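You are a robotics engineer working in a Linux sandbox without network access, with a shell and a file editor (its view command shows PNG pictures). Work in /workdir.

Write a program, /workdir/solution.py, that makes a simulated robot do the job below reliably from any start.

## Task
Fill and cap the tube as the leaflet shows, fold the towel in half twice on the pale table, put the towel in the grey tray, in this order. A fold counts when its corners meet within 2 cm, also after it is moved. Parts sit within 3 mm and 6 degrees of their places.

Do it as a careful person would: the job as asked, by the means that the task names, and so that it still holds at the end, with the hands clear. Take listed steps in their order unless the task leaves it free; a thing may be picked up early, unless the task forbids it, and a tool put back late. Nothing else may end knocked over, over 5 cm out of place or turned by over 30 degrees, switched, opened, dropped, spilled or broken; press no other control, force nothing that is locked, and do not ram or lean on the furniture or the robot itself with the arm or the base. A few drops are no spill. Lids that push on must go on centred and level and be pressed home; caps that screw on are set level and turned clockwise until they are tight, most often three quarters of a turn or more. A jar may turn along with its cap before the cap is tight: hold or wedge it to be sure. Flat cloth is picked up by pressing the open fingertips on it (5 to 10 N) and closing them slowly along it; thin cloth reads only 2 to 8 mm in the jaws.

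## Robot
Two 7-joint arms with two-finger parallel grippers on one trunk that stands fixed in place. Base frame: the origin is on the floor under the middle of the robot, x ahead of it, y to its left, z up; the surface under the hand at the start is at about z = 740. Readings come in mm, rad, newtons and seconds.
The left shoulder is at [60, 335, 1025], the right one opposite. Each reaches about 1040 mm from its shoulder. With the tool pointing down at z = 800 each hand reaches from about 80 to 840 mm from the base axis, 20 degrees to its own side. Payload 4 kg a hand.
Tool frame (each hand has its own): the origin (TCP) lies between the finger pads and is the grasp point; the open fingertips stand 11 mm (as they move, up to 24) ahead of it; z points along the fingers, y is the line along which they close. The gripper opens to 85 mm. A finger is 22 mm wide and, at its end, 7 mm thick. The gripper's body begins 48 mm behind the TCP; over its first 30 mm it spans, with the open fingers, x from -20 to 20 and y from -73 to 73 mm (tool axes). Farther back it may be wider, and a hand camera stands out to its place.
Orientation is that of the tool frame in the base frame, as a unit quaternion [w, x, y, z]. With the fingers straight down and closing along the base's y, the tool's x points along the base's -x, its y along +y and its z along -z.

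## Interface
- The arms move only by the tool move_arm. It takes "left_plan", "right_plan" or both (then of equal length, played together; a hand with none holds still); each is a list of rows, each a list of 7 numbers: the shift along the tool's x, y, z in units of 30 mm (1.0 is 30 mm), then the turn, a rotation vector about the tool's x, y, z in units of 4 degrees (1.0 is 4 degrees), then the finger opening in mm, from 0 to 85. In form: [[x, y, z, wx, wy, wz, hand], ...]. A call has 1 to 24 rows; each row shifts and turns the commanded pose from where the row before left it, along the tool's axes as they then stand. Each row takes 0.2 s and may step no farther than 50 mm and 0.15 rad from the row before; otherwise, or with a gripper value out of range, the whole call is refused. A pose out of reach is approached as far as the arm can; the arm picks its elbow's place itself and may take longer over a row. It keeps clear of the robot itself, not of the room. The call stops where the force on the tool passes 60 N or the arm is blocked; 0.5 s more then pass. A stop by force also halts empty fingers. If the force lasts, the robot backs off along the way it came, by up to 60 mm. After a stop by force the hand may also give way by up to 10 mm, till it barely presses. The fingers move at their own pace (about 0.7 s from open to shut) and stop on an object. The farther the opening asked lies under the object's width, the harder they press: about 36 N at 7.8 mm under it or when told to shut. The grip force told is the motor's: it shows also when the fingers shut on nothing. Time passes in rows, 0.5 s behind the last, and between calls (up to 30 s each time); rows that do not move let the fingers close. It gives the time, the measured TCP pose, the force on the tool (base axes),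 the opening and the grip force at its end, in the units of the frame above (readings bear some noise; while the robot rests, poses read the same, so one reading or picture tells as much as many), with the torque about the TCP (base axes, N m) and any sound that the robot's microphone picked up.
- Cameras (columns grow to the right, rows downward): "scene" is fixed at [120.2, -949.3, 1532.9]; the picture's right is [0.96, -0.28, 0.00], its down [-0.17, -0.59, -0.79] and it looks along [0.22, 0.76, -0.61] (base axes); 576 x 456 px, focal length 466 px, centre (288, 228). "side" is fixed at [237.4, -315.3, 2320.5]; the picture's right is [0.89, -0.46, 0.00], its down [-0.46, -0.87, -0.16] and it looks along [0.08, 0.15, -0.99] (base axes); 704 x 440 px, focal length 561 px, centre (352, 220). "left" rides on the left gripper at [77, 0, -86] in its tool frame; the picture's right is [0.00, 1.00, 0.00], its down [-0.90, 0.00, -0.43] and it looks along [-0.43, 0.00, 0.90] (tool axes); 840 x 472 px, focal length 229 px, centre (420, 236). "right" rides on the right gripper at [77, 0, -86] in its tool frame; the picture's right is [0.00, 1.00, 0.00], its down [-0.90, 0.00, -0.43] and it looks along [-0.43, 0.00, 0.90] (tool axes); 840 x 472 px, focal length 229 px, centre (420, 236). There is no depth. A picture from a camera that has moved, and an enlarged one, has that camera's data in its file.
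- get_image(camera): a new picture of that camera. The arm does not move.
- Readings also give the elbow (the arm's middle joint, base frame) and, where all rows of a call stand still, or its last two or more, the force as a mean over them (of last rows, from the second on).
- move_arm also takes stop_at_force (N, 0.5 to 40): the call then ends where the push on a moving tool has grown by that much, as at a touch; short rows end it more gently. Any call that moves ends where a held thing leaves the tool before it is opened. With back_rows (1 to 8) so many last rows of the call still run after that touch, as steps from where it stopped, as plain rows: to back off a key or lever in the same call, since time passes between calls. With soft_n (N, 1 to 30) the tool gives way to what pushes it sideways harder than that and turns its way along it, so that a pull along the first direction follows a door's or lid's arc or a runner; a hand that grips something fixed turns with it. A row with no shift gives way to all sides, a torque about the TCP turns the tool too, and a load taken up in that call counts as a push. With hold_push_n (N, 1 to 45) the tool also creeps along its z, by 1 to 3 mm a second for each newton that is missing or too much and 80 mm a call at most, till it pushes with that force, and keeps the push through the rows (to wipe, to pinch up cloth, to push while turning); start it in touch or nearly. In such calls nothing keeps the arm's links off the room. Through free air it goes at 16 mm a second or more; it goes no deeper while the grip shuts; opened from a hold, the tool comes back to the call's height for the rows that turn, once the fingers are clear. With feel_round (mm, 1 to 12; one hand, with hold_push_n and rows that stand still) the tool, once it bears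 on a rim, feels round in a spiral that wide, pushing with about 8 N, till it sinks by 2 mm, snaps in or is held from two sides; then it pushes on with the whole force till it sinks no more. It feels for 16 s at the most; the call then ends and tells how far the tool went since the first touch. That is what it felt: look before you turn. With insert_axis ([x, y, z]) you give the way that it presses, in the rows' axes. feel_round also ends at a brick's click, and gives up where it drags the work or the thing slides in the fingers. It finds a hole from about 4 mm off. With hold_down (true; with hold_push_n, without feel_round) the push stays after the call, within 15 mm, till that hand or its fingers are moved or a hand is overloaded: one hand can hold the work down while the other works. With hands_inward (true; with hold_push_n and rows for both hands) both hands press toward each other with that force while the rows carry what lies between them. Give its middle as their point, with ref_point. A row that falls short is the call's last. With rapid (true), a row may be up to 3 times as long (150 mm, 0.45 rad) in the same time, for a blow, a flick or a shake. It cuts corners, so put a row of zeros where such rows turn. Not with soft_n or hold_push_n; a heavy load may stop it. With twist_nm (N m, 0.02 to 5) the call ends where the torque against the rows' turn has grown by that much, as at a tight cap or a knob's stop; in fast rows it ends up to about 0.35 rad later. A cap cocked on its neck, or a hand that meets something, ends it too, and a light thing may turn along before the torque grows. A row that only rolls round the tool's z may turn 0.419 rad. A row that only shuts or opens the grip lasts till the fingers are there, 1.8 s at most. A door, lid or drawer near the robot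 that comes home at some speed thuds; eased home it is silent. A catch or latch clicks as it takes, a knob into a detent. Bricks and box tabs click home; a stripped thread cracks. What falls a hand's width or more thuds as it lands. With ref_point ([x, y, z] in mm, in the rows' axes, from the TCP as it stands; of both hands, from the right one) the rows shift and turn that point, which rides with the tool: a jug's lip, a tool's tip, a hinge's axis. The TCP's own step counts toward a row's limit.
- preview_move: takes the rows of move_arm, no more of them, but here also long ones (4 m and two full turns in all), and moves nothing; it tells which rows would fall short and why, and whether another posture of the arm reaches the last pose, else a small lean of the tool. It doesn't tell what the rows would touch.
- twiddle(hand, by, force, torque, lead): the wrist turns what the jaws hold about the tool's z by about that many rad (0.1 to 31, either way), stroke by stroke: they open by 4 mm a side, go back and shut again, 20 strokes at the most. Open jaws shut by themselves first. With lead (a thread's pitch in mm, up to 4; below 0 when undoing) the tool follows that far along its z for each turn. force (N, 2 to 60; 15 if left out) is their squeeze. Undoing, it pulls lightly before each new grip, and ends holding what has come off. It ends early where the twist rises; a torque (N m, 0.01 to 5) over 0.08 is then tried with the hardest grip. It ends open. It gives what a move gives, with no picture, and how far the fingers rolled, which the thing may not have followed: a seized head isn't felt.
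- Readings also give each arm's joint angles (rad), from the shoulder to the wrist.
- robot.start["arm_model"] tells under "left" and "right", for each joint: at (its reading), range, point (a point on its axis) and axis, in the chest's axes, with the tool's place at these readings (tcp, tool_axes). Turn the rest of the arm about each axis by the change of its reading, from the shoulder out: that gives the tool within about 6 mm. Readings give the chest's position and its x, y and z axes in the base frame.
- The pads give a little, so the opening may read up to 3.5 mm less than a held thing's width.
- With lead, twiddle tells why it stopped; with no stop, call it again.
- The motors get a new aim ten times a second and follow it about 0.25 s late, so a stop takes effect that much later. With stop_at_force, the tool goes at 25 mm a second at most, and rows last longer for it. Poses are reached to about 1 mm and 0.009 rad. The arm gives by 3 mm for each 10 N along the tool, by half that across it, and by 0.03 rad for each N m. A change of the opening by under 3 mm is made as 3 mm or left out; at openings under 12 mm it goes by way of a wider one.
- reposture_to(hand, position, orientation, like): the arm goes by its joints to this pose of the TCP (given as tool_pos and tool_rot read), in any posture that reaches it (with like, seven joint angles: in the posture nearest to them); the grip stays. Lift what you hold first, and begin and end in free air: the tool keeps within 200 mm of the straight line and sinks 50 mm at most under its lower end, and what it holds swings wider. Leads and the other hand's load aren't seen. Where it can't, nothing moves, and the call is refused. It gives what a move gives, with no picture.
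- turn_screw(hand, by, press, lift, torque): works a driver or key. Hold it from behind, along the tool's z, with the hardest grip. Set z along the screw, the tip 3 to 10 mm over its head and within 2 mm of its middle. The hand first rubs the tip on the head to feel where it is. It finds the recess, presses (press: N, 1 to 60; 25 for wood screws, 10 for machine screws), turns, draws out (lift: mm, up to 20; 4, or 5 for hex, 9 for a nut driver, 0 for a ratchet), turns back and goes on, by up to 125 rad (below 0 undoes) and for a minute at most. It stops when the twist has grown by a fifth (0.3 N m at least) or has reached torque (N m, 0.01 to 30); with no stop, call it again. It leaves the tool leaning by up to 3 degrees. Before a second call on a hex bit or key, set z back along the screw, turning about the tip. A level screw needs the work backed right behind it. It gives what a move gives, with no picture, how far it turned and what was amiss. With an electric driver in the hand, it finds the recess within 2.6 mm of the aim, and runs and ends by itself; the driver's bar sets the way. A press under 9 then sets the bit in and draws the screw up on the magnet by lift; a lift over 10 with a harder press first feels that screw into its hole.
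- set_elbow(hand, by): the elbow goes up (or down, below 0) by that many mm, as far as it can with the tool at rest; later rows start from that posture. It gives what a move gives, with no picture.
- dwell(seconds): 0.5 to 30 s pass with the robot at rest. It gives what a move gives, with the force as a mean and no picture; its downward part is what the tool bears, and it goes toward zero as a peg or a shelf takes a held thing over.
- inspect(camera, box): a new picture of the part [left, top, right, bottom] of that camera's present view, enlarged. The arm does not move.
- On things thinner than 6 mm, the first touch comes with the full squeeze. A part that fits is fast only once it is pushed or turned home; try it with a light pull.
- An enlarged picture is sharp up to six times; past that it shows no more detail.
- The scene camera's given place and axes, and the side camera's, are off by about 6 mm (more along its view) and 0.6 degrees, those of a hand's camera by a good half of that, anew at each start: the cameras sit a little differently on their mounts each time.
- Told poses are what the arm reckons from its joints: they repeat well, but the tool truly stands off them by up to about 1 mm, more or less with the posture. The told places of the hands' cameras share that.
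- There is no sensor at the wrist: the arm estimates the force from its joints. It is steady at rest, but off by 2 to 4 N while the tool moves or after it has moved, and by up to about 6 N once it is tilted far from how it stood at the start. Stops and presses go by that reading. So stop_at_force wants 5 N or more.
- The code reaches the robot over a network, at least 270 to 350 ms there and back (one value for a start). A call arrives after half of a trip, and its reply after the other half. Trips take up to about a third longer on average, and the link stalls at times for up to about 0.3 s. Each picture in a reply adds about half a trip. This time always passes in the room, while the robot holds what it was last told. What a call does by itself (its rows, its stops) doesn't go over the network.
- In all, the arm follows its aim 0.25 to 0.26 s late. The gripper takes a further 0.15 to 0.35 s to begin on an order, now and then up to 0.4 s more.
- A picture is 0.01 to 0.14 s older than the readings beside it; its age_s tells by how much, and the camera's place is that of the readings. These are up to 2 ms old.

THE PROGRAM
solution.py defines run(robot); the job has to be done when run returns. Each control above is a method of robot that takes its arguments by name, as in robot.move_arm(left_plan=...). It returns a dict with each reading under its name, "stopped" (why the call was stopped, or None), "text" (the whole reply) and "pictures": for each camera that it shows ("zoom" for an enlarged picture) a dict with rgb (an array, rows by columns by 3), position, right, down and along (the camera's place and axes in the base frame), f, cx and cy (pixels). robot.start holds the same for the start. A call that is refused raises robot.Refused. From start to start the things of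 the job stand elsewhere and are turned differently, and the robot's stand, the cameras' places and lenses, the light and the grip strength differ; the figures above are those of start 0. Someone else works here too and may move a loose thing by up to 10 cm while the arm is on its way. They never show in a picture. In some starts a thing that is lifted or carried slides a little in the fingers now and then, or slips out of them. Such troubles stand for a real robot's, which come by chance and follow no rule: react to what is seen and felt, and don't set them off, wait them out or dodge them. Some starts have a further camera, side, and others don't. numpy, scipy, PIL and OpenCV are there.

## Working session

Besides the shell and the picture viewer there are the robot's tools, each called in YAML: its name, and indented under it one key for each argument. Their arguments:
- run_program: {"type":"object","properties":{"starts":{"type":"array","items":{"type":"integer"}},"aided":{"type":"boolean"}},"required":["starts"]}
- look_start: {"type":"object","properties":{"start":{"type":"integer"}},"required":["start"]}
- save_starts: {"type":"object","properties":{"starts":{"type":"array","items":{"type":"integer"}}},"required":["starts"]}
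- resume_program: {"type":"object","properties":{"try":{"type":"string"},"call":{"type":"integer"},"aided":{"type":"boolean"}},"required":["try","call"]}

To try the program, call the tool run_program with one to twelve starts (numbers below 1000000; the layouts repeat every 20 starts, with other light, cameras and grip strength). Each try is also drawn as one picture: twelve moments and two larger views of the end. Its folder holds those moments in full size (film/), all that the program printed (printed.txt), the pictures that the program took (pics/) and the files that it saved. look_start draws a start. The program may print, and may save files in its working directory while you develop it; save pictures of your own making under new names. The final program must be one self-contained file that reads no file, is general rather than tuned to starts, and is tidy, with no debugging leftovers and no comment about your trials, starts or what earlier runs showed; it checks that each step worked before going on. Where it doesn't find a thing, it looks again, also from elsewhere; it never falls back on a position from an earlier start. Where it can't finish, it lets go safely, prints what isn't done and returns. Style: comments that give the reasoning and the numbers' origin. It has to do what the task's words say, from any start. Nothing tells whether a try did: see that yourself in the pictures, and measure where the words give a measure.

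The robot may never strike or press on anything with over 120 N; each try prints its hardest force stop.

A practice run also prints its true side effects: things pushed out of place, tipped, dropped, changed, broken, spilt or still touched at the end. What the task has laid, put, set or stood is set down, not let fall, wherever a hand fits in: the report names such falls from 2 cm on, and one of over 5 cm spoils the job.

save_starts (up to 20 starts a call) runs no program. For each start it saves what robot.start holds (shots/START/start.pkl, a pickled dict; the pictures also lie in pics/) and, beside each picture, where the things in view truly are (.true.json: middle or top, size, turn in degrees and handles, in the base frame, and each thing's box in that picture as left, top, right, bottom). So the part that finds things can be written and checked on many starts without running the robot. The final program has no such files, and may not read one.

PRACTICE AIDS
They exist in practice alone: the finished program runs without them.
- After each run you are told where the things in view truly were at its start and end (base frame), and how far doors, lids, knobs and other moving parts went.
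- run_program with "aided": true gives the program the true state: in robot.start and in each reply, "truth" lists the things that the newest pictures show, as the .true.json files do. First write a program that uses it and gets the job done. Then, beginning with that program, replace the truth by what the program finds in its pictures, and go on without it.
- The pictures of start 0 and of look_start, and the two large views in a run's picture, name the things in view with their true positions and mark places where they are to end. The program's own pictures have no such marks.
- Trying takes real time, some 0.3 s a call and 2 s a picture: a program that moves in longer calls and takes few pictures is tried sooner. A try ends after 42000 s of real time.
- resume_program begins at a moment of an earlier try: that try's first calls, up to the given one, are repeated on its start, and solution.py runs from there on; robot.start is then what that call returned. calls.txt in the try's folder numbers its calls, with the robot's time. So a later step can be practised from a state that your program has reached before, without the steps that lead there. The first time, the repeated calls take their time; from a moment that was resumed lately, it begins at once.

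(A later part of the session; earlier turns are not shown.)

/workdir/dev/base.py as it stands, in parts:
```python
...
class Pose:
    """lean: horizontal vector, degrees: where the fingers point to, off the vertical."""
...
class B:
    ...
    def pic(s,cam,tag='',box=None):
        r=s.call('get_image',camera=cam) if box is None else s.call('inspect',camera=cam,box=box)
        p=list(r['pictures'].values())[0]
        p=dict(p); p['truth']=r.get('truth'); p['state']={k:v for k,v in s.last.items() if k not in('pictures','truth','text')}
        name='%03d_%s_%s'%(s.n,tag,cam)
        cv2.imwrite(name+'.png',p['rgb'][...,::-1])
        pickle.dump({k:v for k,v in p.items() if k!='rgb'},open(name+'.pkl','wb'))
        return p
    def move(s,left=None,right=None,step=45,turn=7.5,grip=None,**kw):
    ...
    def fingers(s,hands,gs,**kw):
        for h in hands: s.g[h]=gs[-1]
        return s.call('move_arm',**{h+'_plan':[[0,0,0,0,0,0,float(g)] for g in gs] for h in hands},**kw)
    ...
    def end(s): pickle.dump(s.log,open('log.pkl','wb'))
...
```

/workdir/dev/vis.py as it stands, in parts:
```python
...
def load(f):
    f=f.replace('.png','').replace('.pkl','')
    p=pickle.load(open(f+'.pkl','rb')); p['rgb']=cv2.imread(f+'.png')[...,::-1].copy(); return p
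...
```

View /workdir/view/a.png

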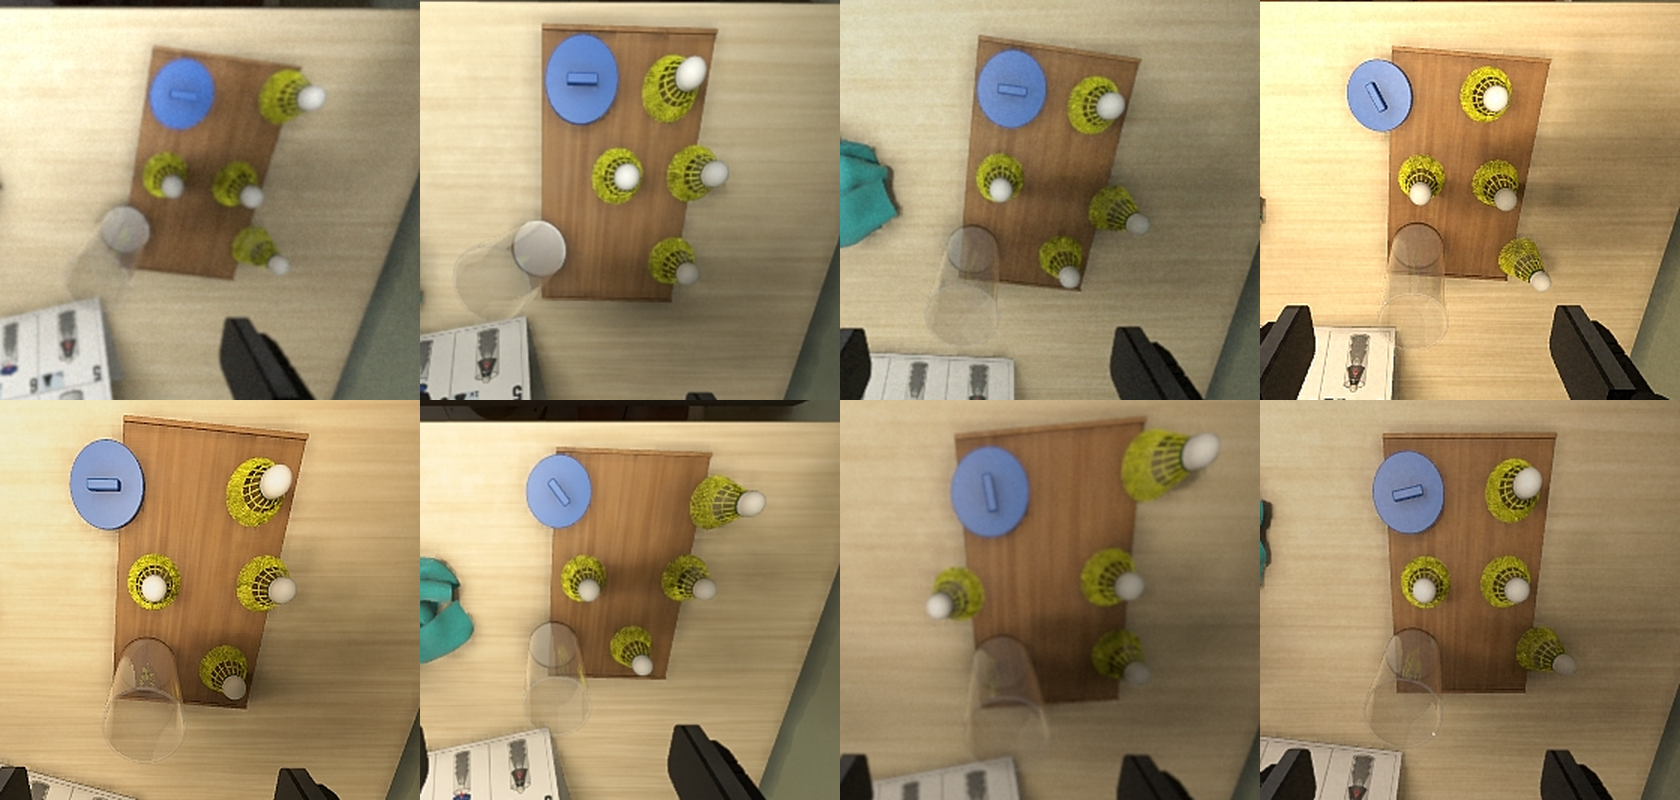

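```bash
cd /workdir; ls dev runs; cat dev/base.py; cat dev/cloth0.py
```

```text
dev:
base.py
base0.py
cloth0.py
e2.py
e3.py
e4.py
kin.py
mont.py
showlog.py
vis.py

runs:
002_start0
003_start0
004_start0
004_start1
004_start5
004_start8
005_start0
005_start4
005_start7
005_start9
006_start0
006_start4
006_start7
006_start9
007_start0
007_start1
007_start3
007_start4
007_start6
007_start7
007_start8
007_start9
import numpy as np, cv2, time, pickle
from scipy.spatial.transform import Rotation as Rot
T0=time.time()
DOWN=np.array([[-1.,0,0],[0,1,0],[0,0,-1]])
HANDS=('left','right')
def unit(v):
    v=np.asarray(v,float); return v/np.linalg.norm(v)
def heading(v): return float(np.degrees(np.arctan2(v[1],v[0])))
def toward(a): return np.array([np.cos(np.radians(a)),np.sin(np.radians(a))])
class Pose:
    """lean: horizontal vector, degrees: where the fingers point to, off the vertical."""
    def __init__(s,p,yaw,lean=(0,0)):
        s.p=np.array(p,float); s.yaw=float(yaw); s.lean=np.array(lean,float)
    @property
    def R(s):
        return (Rot.from_rotvec(np.radians([s.lean[1],-s.lean[0],0]))*Rot.from_euler('z',s.yaw,degrees=True)).as_matrix()@DOWN
    def mix(s,o,t): return Pose(s.p+(o.p-s.p)*t,s.yaw+(o.yaw-s.yaw)*t,s.lean+(o.lean-s.lean)*t)
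    def but(s,p=None,z=None,by=None,yaw=None,lean=None):
        q=s.p.copy()
        if p is not None: q[:len(p)]=p
        if z is not None: q[2]=z
        if by is not None: q[:len(by)]+=by
        return Pose(q,s.yaw if yaw is None else yaw,s.lean if lean is None else lean)
class B:
    def __init__(s,robot):
        s.r=robot; s.last=robot.start; s.log=[]; s.n=0
        s.g={h:(85. if s.last[h+'_grip_width']>80 else 0. if s.last[h+'_grip_width']<20 else s.last[h+'_grip_width']) for h in HANDS}
        s.f=open('log.txt','w')
    def pose(s,h):
        q=s.last[h+'_tool_rot']; R=Rot.from_quat([q[1],q[2],q[3],q[0]]).as_matrix()
        z=R[:,2]; hz=np.hypot(z[0],z[1])
        lean=z[:2]/hz*np.degrees(np.arctan2(hz,-z[2])) if hz>1e-9 else np.zeros(2)
        M=Pose([0,0,0],0,lean).R@DOWN
        Y=M.T@R@DOWN
        yaw=np.degrees(np.arctan2(Y[1,0],Y[0,0]))
        j=np.degrees(s.last[h+'_joint angles'][6])
        guess=(150-j) if h=='left' else (j-150)
        yaw+=360*round((guess-yaw)/360)
        return Pose(s.last[h+'_tool_pos'],yaw,lean)
    def call(s,name,**kw):
        r=getattr(s.r,name)(**kw); s.n+=1
        if 'time_s' in r: s.last=r
        s.log.append((name,kw,{k:v for k,v in r.items() if k!='pictures'}))
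        return r
    def pic(s,cam,tag='',box=None):
        r=s.call('get_image',camera=cam) if box is None else s.call('inspect',camera=cam,box=box)
        p=list(r['pictures'].values())[0]
        p=dict(p); p['truth']=r.get('truth'); p['state']={k:v for k,v in s.last.items() if k not in('pictures','truth','text')}
        name='%03d_%s_%s'%(s.n,tag,cam)
        cv2.imwrite(name+'.png',p['rgb'][...,::-1])
        pickle.dump({k:v for k,v in p.items() if k!='rgb'},open(name+'.pkl','wb'))
        return p
    def move(s,left=None,right=None,step=45,turn=7.5,grip=None,**kw):
        ways={h:(w if isinstance(w,list) else [w]) for h,w in(('left',left),('right',right)) if w is not None}
        if grip: s.g.update(grip)
        cur={h:s.pose(h) for h in ways}; rows={h:[] for h in ways}
        for k in range(max(map(len,ways.values()))):
            aim={h:w[min(k,len(w)-1)] for h,w in ways.items()}
            n=1
            for h in ways:
                a,b=cur[h],aim[h]
                n=max(n,np.linalg.norm(b.p-a.p)/step,np.hypot(b.yaw-a.yaw,np.linalg.norm(b.lean-a.lean))*1.1/turn)
            n=int(np.ceil(n))
            for h in ways:
                a=cur[h]
                for i in range(1,n+1):
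                    b=cur[h].mix(aim[h],i/n); Ra=a.R
                    rows[h].append([*map(float,Ra.T@(b.p-a.p)/30),*map(float,np.degrees(Rot.from_matrix(Ra.T@b.R).as_rotvec())/4),float(s.g[h])])
                    a=b
                cur[h]=aim[h]
        N=len(next(iter(rows.values())))
        for k in range(0,N,24):
            s.call('move_arm',**{h+'_plan':rows[h][k:k+24] for h in rows},**kw)
            if s.last["stopped"]:
                if 'stop_at_force' not in kw: s.say('STOPPED',s.last['stopped'])
                return False
        if 'stop_at_force' not in kw and 'hold_push_n' not in kw:
            for h in ways:
                e=np.linalg.norm(s.pose(h).p-cur[h].p)
                if e>4: s.say('SHORT',h,round(e),cur[h].p.round(),s.last['text'][:200].replace('\n',' '))
        return True
    def fingers(s,hands,gs,**kw):
        for h in hands: s.g[h]=gs[-1]
        return s.call('move_arm',**{h+'_plan':[[0,0,0,0,0,0,float(g)] for g in gs] for h in hands},**kw)
    def thing(s,name): return [t for t in s.last['truth'] if t['name']==name]
    def corners(s): return np.array(s.thing('towel')[0]['own_corners'])
    def say(s,*a): print(*a,file=s.f,flush=True)
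    def rep(s,tag):
        t=s.thing('towel') if 'truth' in s.last else []
        t=t[0] if t else {}
        s.say('#%d'%s.n,tag,'t=%.1f'%s.last['time_s'],'w%.0f'%(time.time()-T0),[[int(x) for x in c] for c in t.get('own_corners',[])],t.get('lies_open'))
        s.say('      ',*['%s %s y%.0f F%.0f w%.1f e%s'%(h[0],np.round(s.last[h+'_tool_pos']).astype(int).tolist(),s.pose(h).yaw,s.last[h+'_force'][2],s.last[h+'_grip_width'],np.round(s.last[h+'_elbow']).astype(int).tolist()) for h in HANDS])
    def end(s): pickle.dump(s.log,open('log.pkl','wb'))
def yaw_for(h,close_dir,near):
    """yaw whose closing line has that heading, nearest to near within the wrist's range"""
    lo,hi=(5,300) if h=='left' else (-300,5)
    c=[close_dir-90+180*k for k in range(-4,5)]
    return min([y for y in c if lo<=y<=hi],key=lambda y:abs(y-near))
def pinch(b,spots,op=45,seq=(34,22,10,0,0),push=7):
    """spots: {hand: Pose at xy}"""
    b.move(**{h:[p.but(z=max(840,min(b.pose(h).p[2],960))),p.but(z=785)] for h,p in spots.items()},grip={h:op for h in spots})
    b.move(**{h:p.but(z=768) for h,p in spots.items()},step=10)
    b.fingers(list(spots),[op,op]+list(seq),hold_push_n=push)
    b.rep('pinched')
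def project(p,P):
    d=np.asarray(P,float)-p['position']; z=d@p['along']
    return np.stack([p['cx']+p['f']*(d@p['right'])/z,p['cy']+p['f']*(d@p['down'])/z],-1)
BOX=(150,750,-700,250)
def top(p,z=745,box=BOX):
    X,Y=np.meshgrid(np.arange(box[0],box[1]),np.arange(box[2],box[3]),indexing='ij'); P=np.stack([X,Y,np.full(X.shape,z)],-1)
    uv=project(p,P).astype(np.float32)-0.5
    uv[((P-p['position'])@p['along'])<1]=-9
    return cv2.remap(p['rgb'],uv[...,0],uv[...,1],cv2.INTER_LINEAR)
def teal(rgb):
    f=cv2.GaussianBlur(rgb,(0,0),0.8).astype(np.float32)+4; r,g,b=f[...,0],f[...,1],f[...,2]
    return (g>1.12*r)&(b>0.95*r)&(b<1.15*g)&(g>22)
def outline(p,z=746):
    m=cv2.morphologyEx(teal(top(p,z)).astype(np.uint8),cv2.MORPH_CLOSE,np.ones((5,5),np.uint8))
    cs,_=cv2.findContours(m,cv2.RETR_EXTERNAL,cv2.CHAIN_APPROX_NONE)
    c=max(cs,key=cv2.contourArea)[:,0,::-1]+np.array([BOX[0],BOX[2]],float)
    if cv2.contourArea(c.astype(np.float32),True)<0: c=c[::-1]
    from scipy.ndimage import gaussian_filter1d
    c=gaussian_filter1d(c,1.5,axis=0,mode='wrap')
    c=np.vstack([c,c[:1]]); s=np.r_[0,np.cumsum(np.linalg.norm(np.diff(c,axis=0),axis=1))]
    t=np.arange(0,s[-1],1.); return np.column_stack([np.interp(t,s,c[:,0]),np.interp(t,s,c[:,1])])
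def angles(c,k):
    a=np.roll(c,-k,0)-c; b=np.roll(c,k,0)-c
    ang=np.degrees(np.arctan2(a[:,0]*b[:,1]-a[:,1]*b[:,0],(a*b).sum(1)))%360
    u=a/np.linalg.norm(a,axis=1)[:,None]+b/np.linalg.norm(b,axis=1)[:,None]
    return ang,u/(np.linalg.norm(u,axis=1)[:,None]+1e-9)
def tips(c):
    from scipy.ndimage import minimum_filter1d
    a1,_=angles(c,15); a2,u=angles(c,40); a3,_=angles(c,80)
    a=(a1+a2)/2
    I=np.where((a==minimum_filter1d(a,41,mode='wrap'))&(a<135))[0]
    return [dict(i=i,p=c[i],u=u[i],a=(a1[i],a2[i],a3[i])) for i in I]
def tip_near(pic,xy):
    return min(tips(outline(pic)),key=lambda t:np.linalg.norm(t['p']-xy[:2]))
def tiplen(w): return 24-57*(0.9956-np.sqrt(1-(w/114-0.094)**2))
VAR={'A':dict(op=80,inset=25,push=6,along=0),'B':dict(op=65,inset=35,push=6,along=0),'C':dict(op=65,inset=25,push=3,along=0),'D':dict(op=60,inset=15,push=6,along=1),'E':dict(op=80,inset=35,push=4,along=0),'F':dict(op=45,inset=25,push=6,along=0)}
def take(b,want,v,near={'left':70,'right':-70}):
    """want: {hand: (xy, u)}; pinches those tips, retrying; returns True if all hold"""
    todo=dict(want)
    for att in range(4):
        V=VAR[v]; op=V['op']
        def spot(h,xy,u): return Pose([*(xy+u*(V['inset']+5*att)),0],yaw_for(h,heading(u)+(0 if V['along'] else 90),near[h]))
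        S={h:spot(h,*todo[h]) for h in todo}
        b.move(**{h:[p.but(z=max(850,min(b.pose(h).p[2],1000))),p.but(z=850)] for h,p in S.items()},grip={h:op for h in S})
        for h in todo:
            t=tip_near(b.pic(h,'hover'),todo[h][0]); C=b.corners(); k=np.argmin(np.linalg.norm(C[:,:2]-t['p'],axis=1))
            b.say('   tip',h,t['p'].round(),np.round(t['a']),'true c%d'%k,C[k],'moved',np.linalg.norm(t['p']-todo[h][0]).round())
            if np.linalg.norm(t['p']-todo[h][0])<40: todo[h]=(t['p'],t['u'])
        S={h:spot(h,*todo[h]) for h in todo}
        z=740+tiplen(op)
        b.move(**{h:[p.but(z=z+35),p.but(z=z+12),p.but(z=z+3)] for h,p in S.items()},step=30)
        t0=b.last['time_s']
        b.fingers(list(S),[op]+[g for g in (68,54,36,18) if g<op-8]+[0],hold_push_n=V['push'])
        w0={h:(b.last[h+'_grip_width'],b.last[h+'_gripper_force'],b.last[h+'_tool_pos'][2]) for h in S}; dt=b.last['time_s']-t0
        for h in S: b.pic(h,'pinched')
        for i in range(3):
            if b.move(**{h:p.but(z=830) for h,p in S.items()},step=25): break
        C=b.corners()
        for h in S:
            k=np.argmin(np.linalg.norm(C[:,:2]-todo[h][0],axis=1)); ok=b.last[h+'_grip_width']>1.2
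            b.say('   PINCH',v,h,'OK' if ok else 'FAIL','dt %.1f'%dt,w0[h],'->',b.last[h+'_grip_width'],b.last[h+'_gripper_force'],'corner-tcp',(C[k]-b.pose(h).p).round())
            if ok: del todo[h]
        if not todo: return True
    return False
def let_go(b,hands,op=50):
    b.fingers(hands,[op])
    for i in range(2):
        if b.move(**{h:b.pose(h).but(by=[0,0,90]) for h in hands},step=30): break
def both(b,W,**kw):
    return b.move(left=[w[0] for w in W],right=[w[1] for w in W],**kw)
```

```bash
cd /workdir; cat dev/e4.py; cat dev/vis.py; cat dev/mont.py; cat dev/kin.py; cat shots/0/pics/000_left.true.json | head -150
```

```text
def run(robot):
    b=B(robot)
    try: go(b)
    finally: b.end()
def go(b):
    m=np.array(b.thing('towel')[0]['centre'])
    v={338:'A',412:'B',477:'C',472:'D',370:'E',452:'A',463:'B',429:'E'}[int(m[0])]
    tab=b.thing('pale table')[0]['top']; x0=tab[0]-415
    tube=b.thing('clear tube')[0]['centre']; yb=min(b.thing('shuttle board')[0]['centre'][1]-105,tube[1]-45)
    yt=b.thing('grey tray')[0]['top'][1]+110
    ym=(yb+yt)/2; xm=390; b.say('variant',v,'yb',yb,'yt',yt)
    PARK=Pose([380,260,1090],40)
    b.move(left=PARK,right=Pose([m[0]+60,m[1],1030],-5))
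    T=tips(outline(b.pic('right','heap'),750)); t=min(T,key=lambda t:t['a'][1]+t['a'][2])
    b.say([(t['p'].round(),np.round(t['a'])) for t in T])
    if not take(b,{'right':(t['p'],t['u'])},v): return
    P=b.pose('right')
    if not b.move(right=[P.but(z=950),Pose([xm,ym+40,1290],-70,(25,10))]): return
    b.rep('hang'); b.pic('scene','hang')
    if not b.move(right=[Pose([xm,ym+30,1240],-70,(15,10)),Pose([xm,ym-100,1100],-70,(0,10)),Pose([xm,ym-350,1020],-70,(0,10))],step=40): return
    b.move(left=Pose([xm+70,ym+60,1030],10)); b.rep('tail')
    T=tips(outline(b.pic('left','tail'))); t=max(T,key=lambda t:t['p'][1])
    if not take(b,{'left':(t['p'],t['u'])},v): return
    L=b.pose('left'); R=b.pose('right')
    def pair(x,z,d,y=ym): return Pose([x,y+d/2,z],80),Pose([x,y-d/2,z],-80)
    if not both(b,[(L.but(z=950),R.but(by=[0,30,10])),pair(500,1060,430),pair(500,1060,465)],step=40): return
    b.rep('diag'); b.say(b.last['left_force'],b.last['right_force']); b.pic('scene','diag')
    both(b,[pair(520,1020,465),pair(440,900,455),pair(310,810,440),pair(300,785,420)],step=30); b.rep('laid')
    let_go(b,HANDS)
    b.move(left=[b.pose('left').but(z=1030),PARK],right=[b.pose('right').but(z=1000),Pose([470,ym,1080],-5)]); b.rep('free')
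    T=tips(outline(b.pic('right','laid'))); C=b.corners()
    def near(k): t=min(T,key=lambda t:np.linalg.norm(t['p']-C[k,:2])); b.say('c',k,np.linalg.norm(t['p']-C[k,:2]).round(),np.round(t['a'])); return t['p'],t['u']
    N=[near(k) for k in range(4)]
    err=[np.linalg.norm(N[k][0]-C[k,:2]) for k in range(4)]
    i,j=(2,3) if max(err[2:])<max(max(err[:2]),20) else (1,0)
    if C[i,1]<C[j,1]: i,j=j,i
    b.move(right=Pose([330,ym-200,950],-70))
    if not take(b,{'left':N[i],'right':N[j]},v): return
    L=b.pose('left'); R=b.pose('right')
    def pair(x,z,d,lean=0): return Pose([x,ym+d/2,z],10,(lean,0)),Pose([x,ym-d/2,z],-10,(lean,0))
    if not both(b,[(L.but(z=1000),R.but(z=1000)),pair(330,1230,235,10)],step=40): return
    b.rep('edge'); b.pic('scene','edge'); b.pic('left','edge')
    both(b,[pair(260,1200,235),pair(350,1050,235),pair(560,900,235)],step=35); b.rep('half')
    b.pic('scene','half'); b.pic('left','half'); b.pic('right','half')
import numpy as np, cv2, pickle, glob
def load(f):
    f=f.replace('.png','').replace('.pkl','')
    p=pickle.load(open(f+'.pkl','rb')); p['rgb']=cv2.imread(f+'.png')[...,::-1].copy(); return p
def project(p,P):
    d=np.asarray(P,float)-p['position']; z=d@p['along']
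    return np.stack([p['cx']+p['f']*(d@p['right'])/z,p['cy']+p['f']*(d@p['down'])/z],-1)
def top(p,z=745,box=(180,700,-620,200),res=1.):
    xs=np.arange(box[1],box[0],-res); ys=np.arange(box[3],box[2],-res)
    X,Y=np.meshgrid(xs,ys,indexing='ij'); P=np.stack([X,Y,np.full_like(X,z)],-1)
    uv=project(p,P).astype(np.float32)-0.5
    uv[((P-p['position'])@p['along'])<1]=-9
    return cv2.remap(p['rgb'],uv[...,0],uv[...,1],cv2.INTER_LINEAR)
def teal(rgb):
    f=cv2.GaussianBlur(rgb,(0,0),0.8).astype(np.float32)+4; r,g,b=f[...,0],f[...,1],f[...,2]
    return (g>1.12*r)&(b>0.95*r)&(b<1.15*g)&(g>22)
import sys
from PIL import Image, ImageDraw
# usage: mont.py out cols scale files...
out,cols,scale=sys.argv[1],int(sys.argv[2]),float(sys.argv[3]); fs=sys.argv[4:]
ims=[]
for f in fs:
    rot=f.endswith('@'); f=f.rstrip('@')
    im=Image.open(f).convert('RGB')
    if rot: im=im.rotate(180)
    im=im.resize((int(im.width*scale),int(im.height*scale)),Image.LANCZOS)
    ImageDraw.Draw(im).text((4,4),'/'.join(f.split('/')[-3:]).replace('/pics','').replace('.png',''),fill=(255,0,255),font_size=13); ims.append(im)
w=max(i.width for i in ims);h=max(i.height for i in ims)
M=Image.new('RGB',(w*cols,h*((len(ims)+cols-1)//cols)))
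for j,im in enumerate(ims): M.paste(im,((j%cols)*w,(j//cols)*h))
M.save(out)
import numpy as np,pickle
from scipy.spatial.transform import Rotation as Rot
AM=pickle.load(open('/workdir/shots/0/start.pkl','rb'))['arm_model']
def fk(h,q):
    m=AM[h]; R=np.eye(3); t=np.zeros(3); pts=[]
    for i in range(7):
        p=np.array(m['point'][i]); a=np.array(m['axis'][i]); a=a/np.linalg.norm(a)
        pts.append(R@p+t)
        Q=Rot.from_rotvec(a*(q[i]-m['at'][i])).as_matrix()
        t=R@(p-Q@p)+t; R=R@Q
    pts.append(R@np.array(m['tcp'])+t)
    return np.array(pts)+[0,0,1025],R@np.array(m['tool_axes']).T
def swivel(h,q):
    P,_=fk(h,q); s,e,w=P[1],P[3],P[5]; a=(w-s)/np.linalg.norm(w-s)
    up=np.array([0,0,1.])-a[2]*a; up/=np.linalg.norm(up); side=np.cross(up,a)
    return np.degrees(np.arctan2((e-s)@side,(e-s)@up))
if __name__=='__main__':
    import sys
    L=pickle.load(open(sys.argv[1]+'/log.pkl','rb'))
    for i,(n,kw,r) in enumerate(L,1):
        if n=='move_arm':
            print(i,*[(h[0],np.round(r[h+'_tool_pos']).astype(int).tolist(),np.round(r[h+'_joint angles'],1).tolist(),round(swivel(h,r[h+'_joint angles']))) for h in('left','right') if h+'_plan' in kw])
{"time_s": 0.0, "things": [{"name": "clear tube", "centre": [503.0, 201.0, 837.0], "size": [75.0, 75.0, 179.0], "yaw": -99.0, "tilt": 0, "foot_top_z": [748.0, 927.0], "box": [405, 193, 460, 277]}, {"name": "practice shuttle", "centre": [294.0, 255.0, 790.0], "size": [63.0, 60.0, 85.0], "yaw": 95.0, "tilt": 0, "foot_top_z": [748.0, 833.0], "box": [444, 69, 482, 114]}, {"name": "practice shuttle", "centre": [372.0, 285.0, 790.0], "size": [63.0, 60.0, 85.0], "yaw": -165.0, "tilt": 0, "foot_top_z": [748.0, 833.0], "box": [458, 123, 495, 161]}, {"name": "practice shuttle", "centre": [462.0, 306.0, 790.0], "size":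 [63.0, 60.0, 85.0], "yaw": -138.0, "tilt": 0, "foot_top_z": [748.0, 833.0], "box": [465, 176, 499, 210]}, {"name": "practice shuttle", "centre": [403.0, 163.0, 790.0], "size": [63.0, 60.0, 85.0], "yaw": 95.0, "tilt": 0, "foot_top_z": [748.0, 833.0], "box": [391, 142, 425, 178]}, {"name": "pull cap", "centre": [299.0, 153.0, 761.0], "size": [82.0, 82.0, 27.0], "yaw": 95.0, "tilt": 0, "foot_top_z": [748.0, 775.0], "box": [376, 65, 426, 123]}, {"name": "towel", "centre": [338.0, -124.0, 761.0], "corners": [[274.0, -55.0, 752.0], [237.0, -187.0, 753.0], [440.0, -260.0, 754.0], [388.0, -33.0, 751.0]], "top_z": 800.0, "own_corners": [[247.0, -118.0, 743.0], [323.0, -68.0, 743.0], [306.0, -39.0, 774.0], [440.0, -260.0, 754.0]], "lies_open": 0.25, "box": [157, 47, 301, 182]}, {"name": "pale table", "top": [615.0, -125.0, 740.0], "size": [1330.0, 830.0], "yaw": -90.0}, {"name": "grey tray", "top": [419.0, -487.0, 744.0], "size": [200.0, 310.0], "yaw": 91.0}, {"name": "shuttle board", "centre": [398.0, 213.0, 746.0], "size": [190.0, 310.0, 12.0], "yaw": -85.0, "tilt": 0, "foot_top_z": [740.0, 752.0], "box": [369, 48, 490, 237]}, {"name": "tube leaflet", "centre": [743.0, -179.0, 873.0], "size": [420.0, 193.0, 265.0], "yaw": -89.0, "tilt": 0, "foot_top_z": [740.0, 1005.0], "box": [64, 267, 364, 440]}]}
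```

View /workdir/start0/pics/000_scene.png

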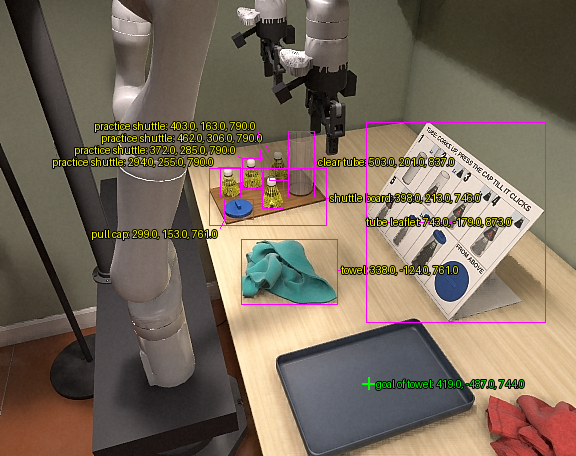

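View /workdir/shots/0/pics/000_left.png

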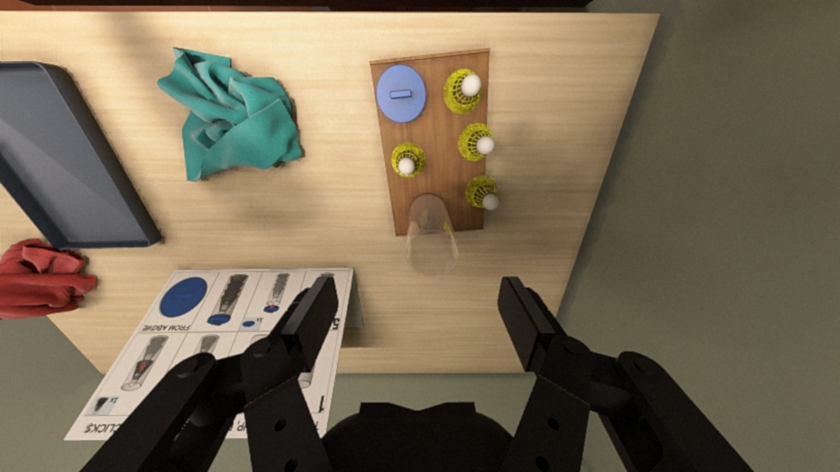

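```bash
cd /workdir; ls runs/002_start0 runs/002_start0/pics runs/003_start0 runs/003_start0/pics; python3 - <<'E'
import json,glob
for s in range(20):
    T={}
    for c in ('left','scene'):
        for t in json.load(open(f'shots/{s}/pics/000_{c}.true.json'))['things']:
            T[(t['name'],tuple(t.get('centre',t.get('top'))))]=t
    o=[]
    for (n,c),t in T.items():
        if n in('clear tube','practice shuttle','pull cap','shuttle board'): o.append('%s(%d,%d%s)'%({'clear tube':'T','practice shuttle':'s','pull cap':'C','shuttle board':'B'}[n],c[0],c[1],(' t%d'%t['tilt'] if t['tilt'] else '')+(' y%d'%t['yaw'] if n in('pull cap','shuttle board') else '')))
    print(s,*o)
E
```

```text
runs/002_start0:
calls.txt
film
film.png
pics
printed.txt
solution.py

runs/002_start0/pics:
000_left.json
000_left.png
000_right.json
000_right.png
000_scene.json
000_scene.png
000_side.json
000_side.png
002_zoom.json
002_zoom.png
003_zoom.json
003_zoom.png
004_zoom.json
004_zoom.png
006_left.json
006_left.png
008_zoom.json
008_zoom.png
009_zoom.json
009_zoom.png
011_zoom.json
011_zoom.png

runs/003_start0:
calls.txt
film
film.png
pics
printed.txt
solution.py

runs/003_start0/pics:
000_left.json
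000_left.png
000_right.json
000_right.png
000_scene.json
000_scene.png
000_side.json
000_side.png
002_right.json
002_right.png
006_right.json
006_right.png
009_right.json
009_right.png
011_right.json
011_right.png
015_right.json
015_right.png
016_left.json
016_left.png
017_scene.json
017_scene.png
0 T(503,201) s(294,255) s(372,285) s(462,306) s(403,163) C(299,153 y95) B(398,213 y-85)
1 T(470,105 t12) s(287,327) s(401,281) s(497,331 t12) s(388,180) C(285,192 y83) B(394,230 y-97)
2 T(493,159) s(299,277) s(392,299) s(498,261) s(390,167) C(293,115 t8 y-92) B(394,217 y-95)
3 T(545,127) s(357,282) s(486,328 t12) s(556,256) s(443,168) C(340,181 y83) B(450,217 y-97)
4 T(510,173) s(295,333 t12) s(404,297) s(497,322) s(425,112 t11) C(321,158 y-168) B(416,229 y-86)
5 T(523,196) s(350,375) s(462,328) s(556,314) s(423,225) C(323,253 y74) B(437,273 y-106)
6 T(522,144) s(317,314 t14) s(423,250) s(532,276) s(404,134) C(315,195 y5) B(421,198 y-93)
7 T(546,216) s(338,304) s(450,326) s(567,379 t12) s(443,224) C(340,172 t9 y28) B(446,274 y-94)
8 T(563,223) s(357,321) s(457,323) s(556,364) s(464,182) C(355,219 y91) B(458,271 y-89)
9 T(529,203) s(352,347) s(450,325) s(547,334) s(428,180) C(326,248 y77) B(438,274 y-103)
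10 T(473,146) s(278,357 t11) s(372,329) s(474,265) s(373,187) C(266,150 y-140) B(375,237 y-92)
11 T(514,175) s(273,261) s(371,309 t14) s(485,302) s(429,130) C(313,125 y101) B(403,203 y-79)
12 T(497,153) s(300,273) s(400,274) s(488,336 t12) s(401,172) C(304,153 y102) B(400,222 y-90)
13 T(543,262) s(328,338) s(435,385) s(527,363) s(440,249) C(337,237 y97) B(434,299 y-83)
14 T(449,117 t12) s(269,289) s(356,329) s(465,318) s(359,235) C(264,187 y89) B(368,235 y-91)
15 T(523,136) s(301,292) s(426,293) s(519,253) s(420,150) C(316,149 y90) B(420,200 y-90)
16 T(504,127) s(306,275) s(427,295 t12) s(522,268) s(419,128) C(292,149 y-106) B(403,182 y-93)
17 T(552,242) s(365,363) s(453,349) s(552,385) s(448,247) C(339,235 y-32) B(451,297 y-93)
18 T(522,161) s(318,263) s(419,300) s(531,282) s(428,141) C(314,161 y90) B(418,211 y-90)
19 T(474,179) s(279,297) s(378,289) s(502,339 t13) s(375,142) C(267,195 y85) B(374,237 y-95)
```

```bash
cd /workdir; python3 -c "
from PIL import Image
import glob
for f in sorted(glob.glob('runs/002_start0/pics/*zoom.png')): print(f,Image.open(f).size)"; cat runs/002_start0/calls.txt | cut -c1-200; python3 dev/mont.py view/a.png 2 0.9 runs/002_start0/pics/00[234]_zoom.png runs/002_start0/pics/008_zoom.png@ runs/002_start0/pics/009_zoom.png@ runs/002_start0/pics/011_zoom.png@
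```

```text
runs/002_start0/pics/002_zoom.png (840, 472)
runs/002_start0/pics/003_zoom.png (576, 456)
runs/002_start0/pics/004_zoom.png (576, 456)
runs/002_start0/pics/008_zoom.png (840, 472)
runs/002_start0/pics/009_zoom.png (840, 472)
runs/002_start0/pics/011_zoom.png (840, 472)
1 1.6 s move_arm
2 1.9 s inspect
3 2.4 s inspect
4 3.0 s inspect
5 4.9 s move_arm
6 5.3 s get_image
7 5.8 s inspect
8 6.3 s inspect
9 8.3 s move_arm
10 8.7 s inspect
```

View /workdir/view/a.png

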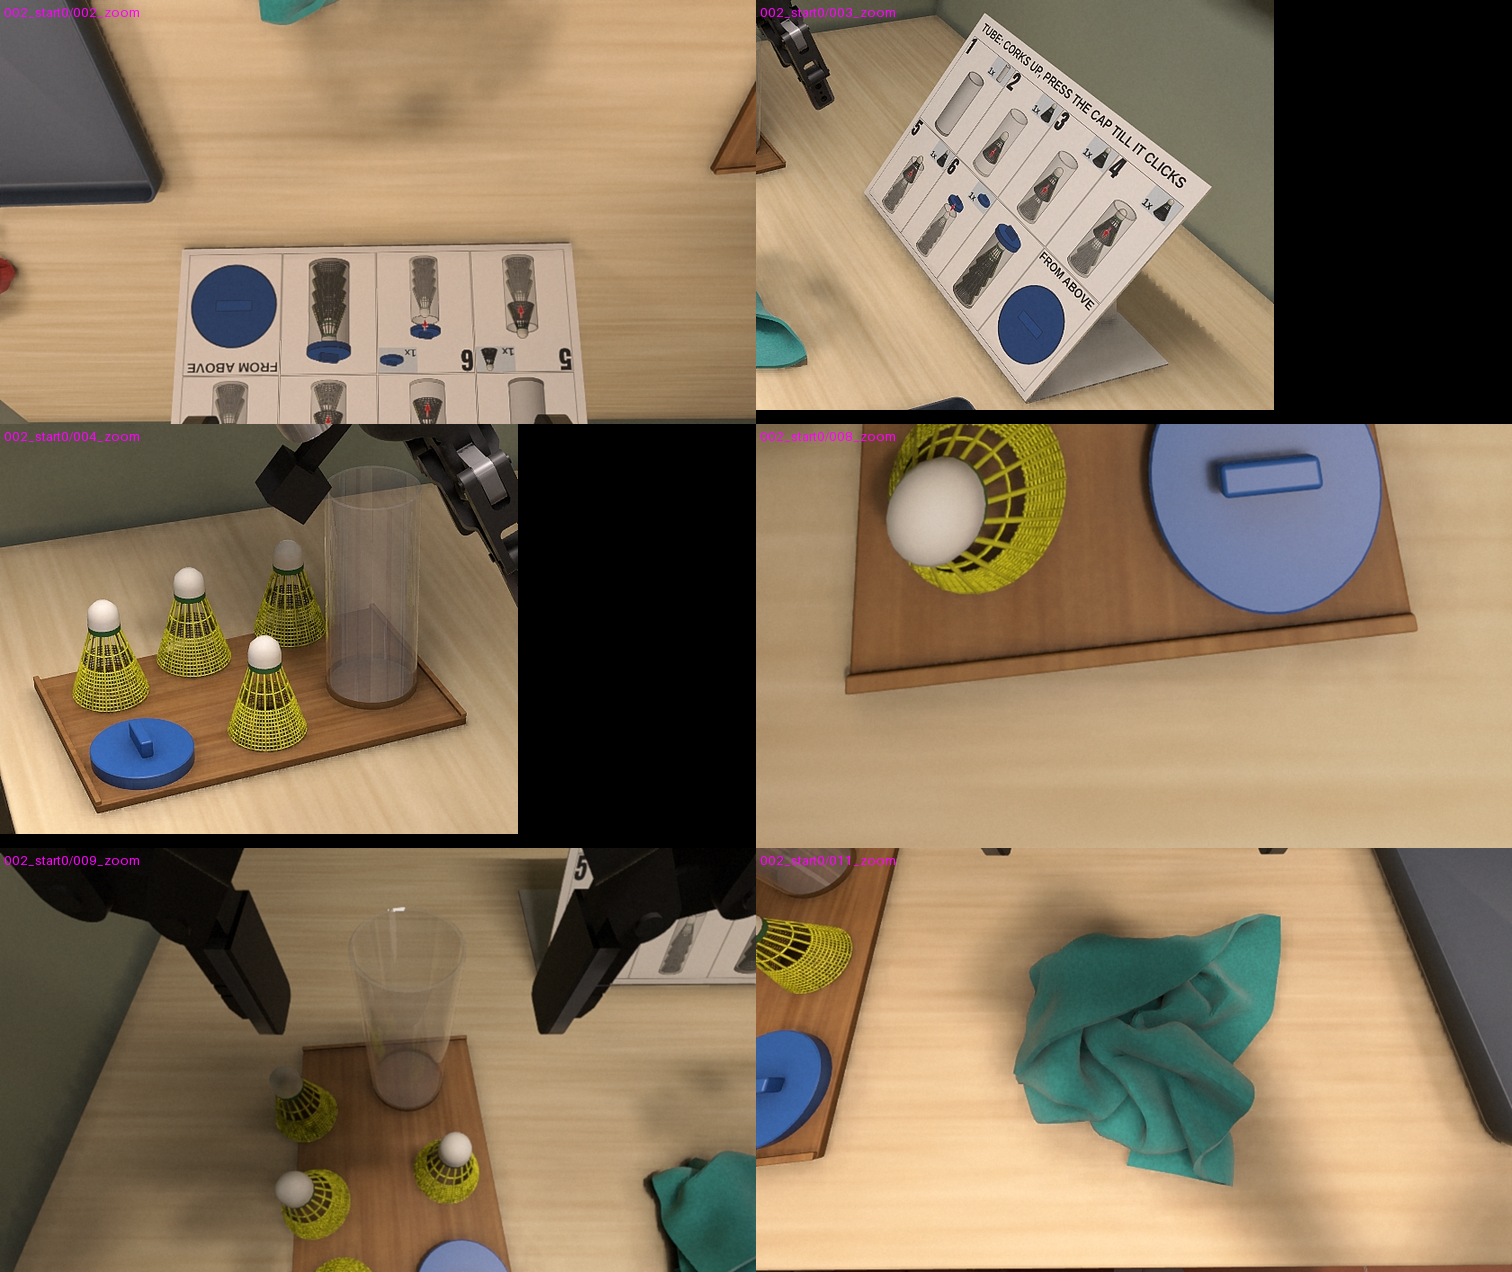

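```bash
cd /workdir; cat > dev/t0.py <<'E'
def run(robot):
    b=B(robot)
    try: go(b)
    finally: b.end()
def go(b):
    # right camera looks at left gripper
    b.move(left=Pose([450,150,1050],0),right=Pose([450,-200,1050],-90,(0,60)))
    b.move(right=Pose([450,-150,1060],-90,(0,65)))
    for y,g in((0,85),(0,25),(90,25),(90,85),(90,45),(180,10)):
        b.move(left=Pose([450,150,1050],y),grip={'left':g}); b.fingers(['left'],[g,g])
        b.pic('right','g',[250,0,590,330])
E
cat dev/base.py dev/t0.py > solution.py
```

```text
(no output)
```

run_program:
  starts: [0]
  aided: true

```text
start 0: the program ran to its end; ended at 29 s after 20 calls; force stops 0; side effects: none; picture: runs/008_start0/film.png
truly, at the start (base frame, mm): clear tube middle [503.0, 201.0, 837.0], turned -99.0 degrees; practice shuttle middle [294.0, 255.0, 790.0], turned 95.0 degrees; practice shuttle middle [372.0, 285.0, 790.0], turned -165.0 degrees; practice shuttle middle [462.0, 306.0, 790.0], turned -138.0 degrees; practice shuttle middle [403.0, 163.0, 790.0], turned 95.0 degrees; pull cap middle [299.0, 153.0, 761.0], turned 95.0 degrees; towel middle [338.0, -124.0, 761.0], its own corners [[247.0, -118.0, 743.0], [323.0, -68.0, 743.0], [306.0, -39.0, 774.0], [440.0, -260.0, 754.0]], 25% lying open; pale table top [615.0, -125.0, 740.0], turned -90.0 degrees; grey tray top [419.0, -487.0, 744.0], turned 91.0 degrees; shuttle board middle [398.0, 213.0, 746.0], turned -85.0 degrees; tube leaflet middle [743.0, -179.0, 873.0], turned -89.0 degrees
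truly, at the end (base frame, mm): clear tube middle [503.0, 201.0, 837.0], turned -99.0 degrees; practice shuttle middle [294.0, 255.0, 790.0], turned 95.0 degrees; practice shuttle middle [372.0, 285.0, 790.0], turned -165.0 degrees; practice shuttle middle [462.0, 306.0, 790.0], turned -138.0 degrees; practice shuttle middle [403.0, 163.0, 790.0], turned 95.0 degrees; pull cap middle [299.0, 153.0, 761.0], turned 95.0 degrees; towel middle [338.0, -124.0, 761.0], its own corners [[247.0, -118.0, 743.0], [323.0, -68.0, 743.0], [306.0, -39.0, 774.0], [440.0, -260.0, 754.0]], 25% lying open; pale table top [615.0, -125.0, 740.0], turned -90.0 degrees; grey tray top [419.0, -487.0, 744.0], turned 91.0 degrees; shuttle board middle [398.0, 213.0, 746.0], turned -85.0 degrees; tube leaflet middle [743.0, -179.0, 873.0], turned -89.0 degrees
```

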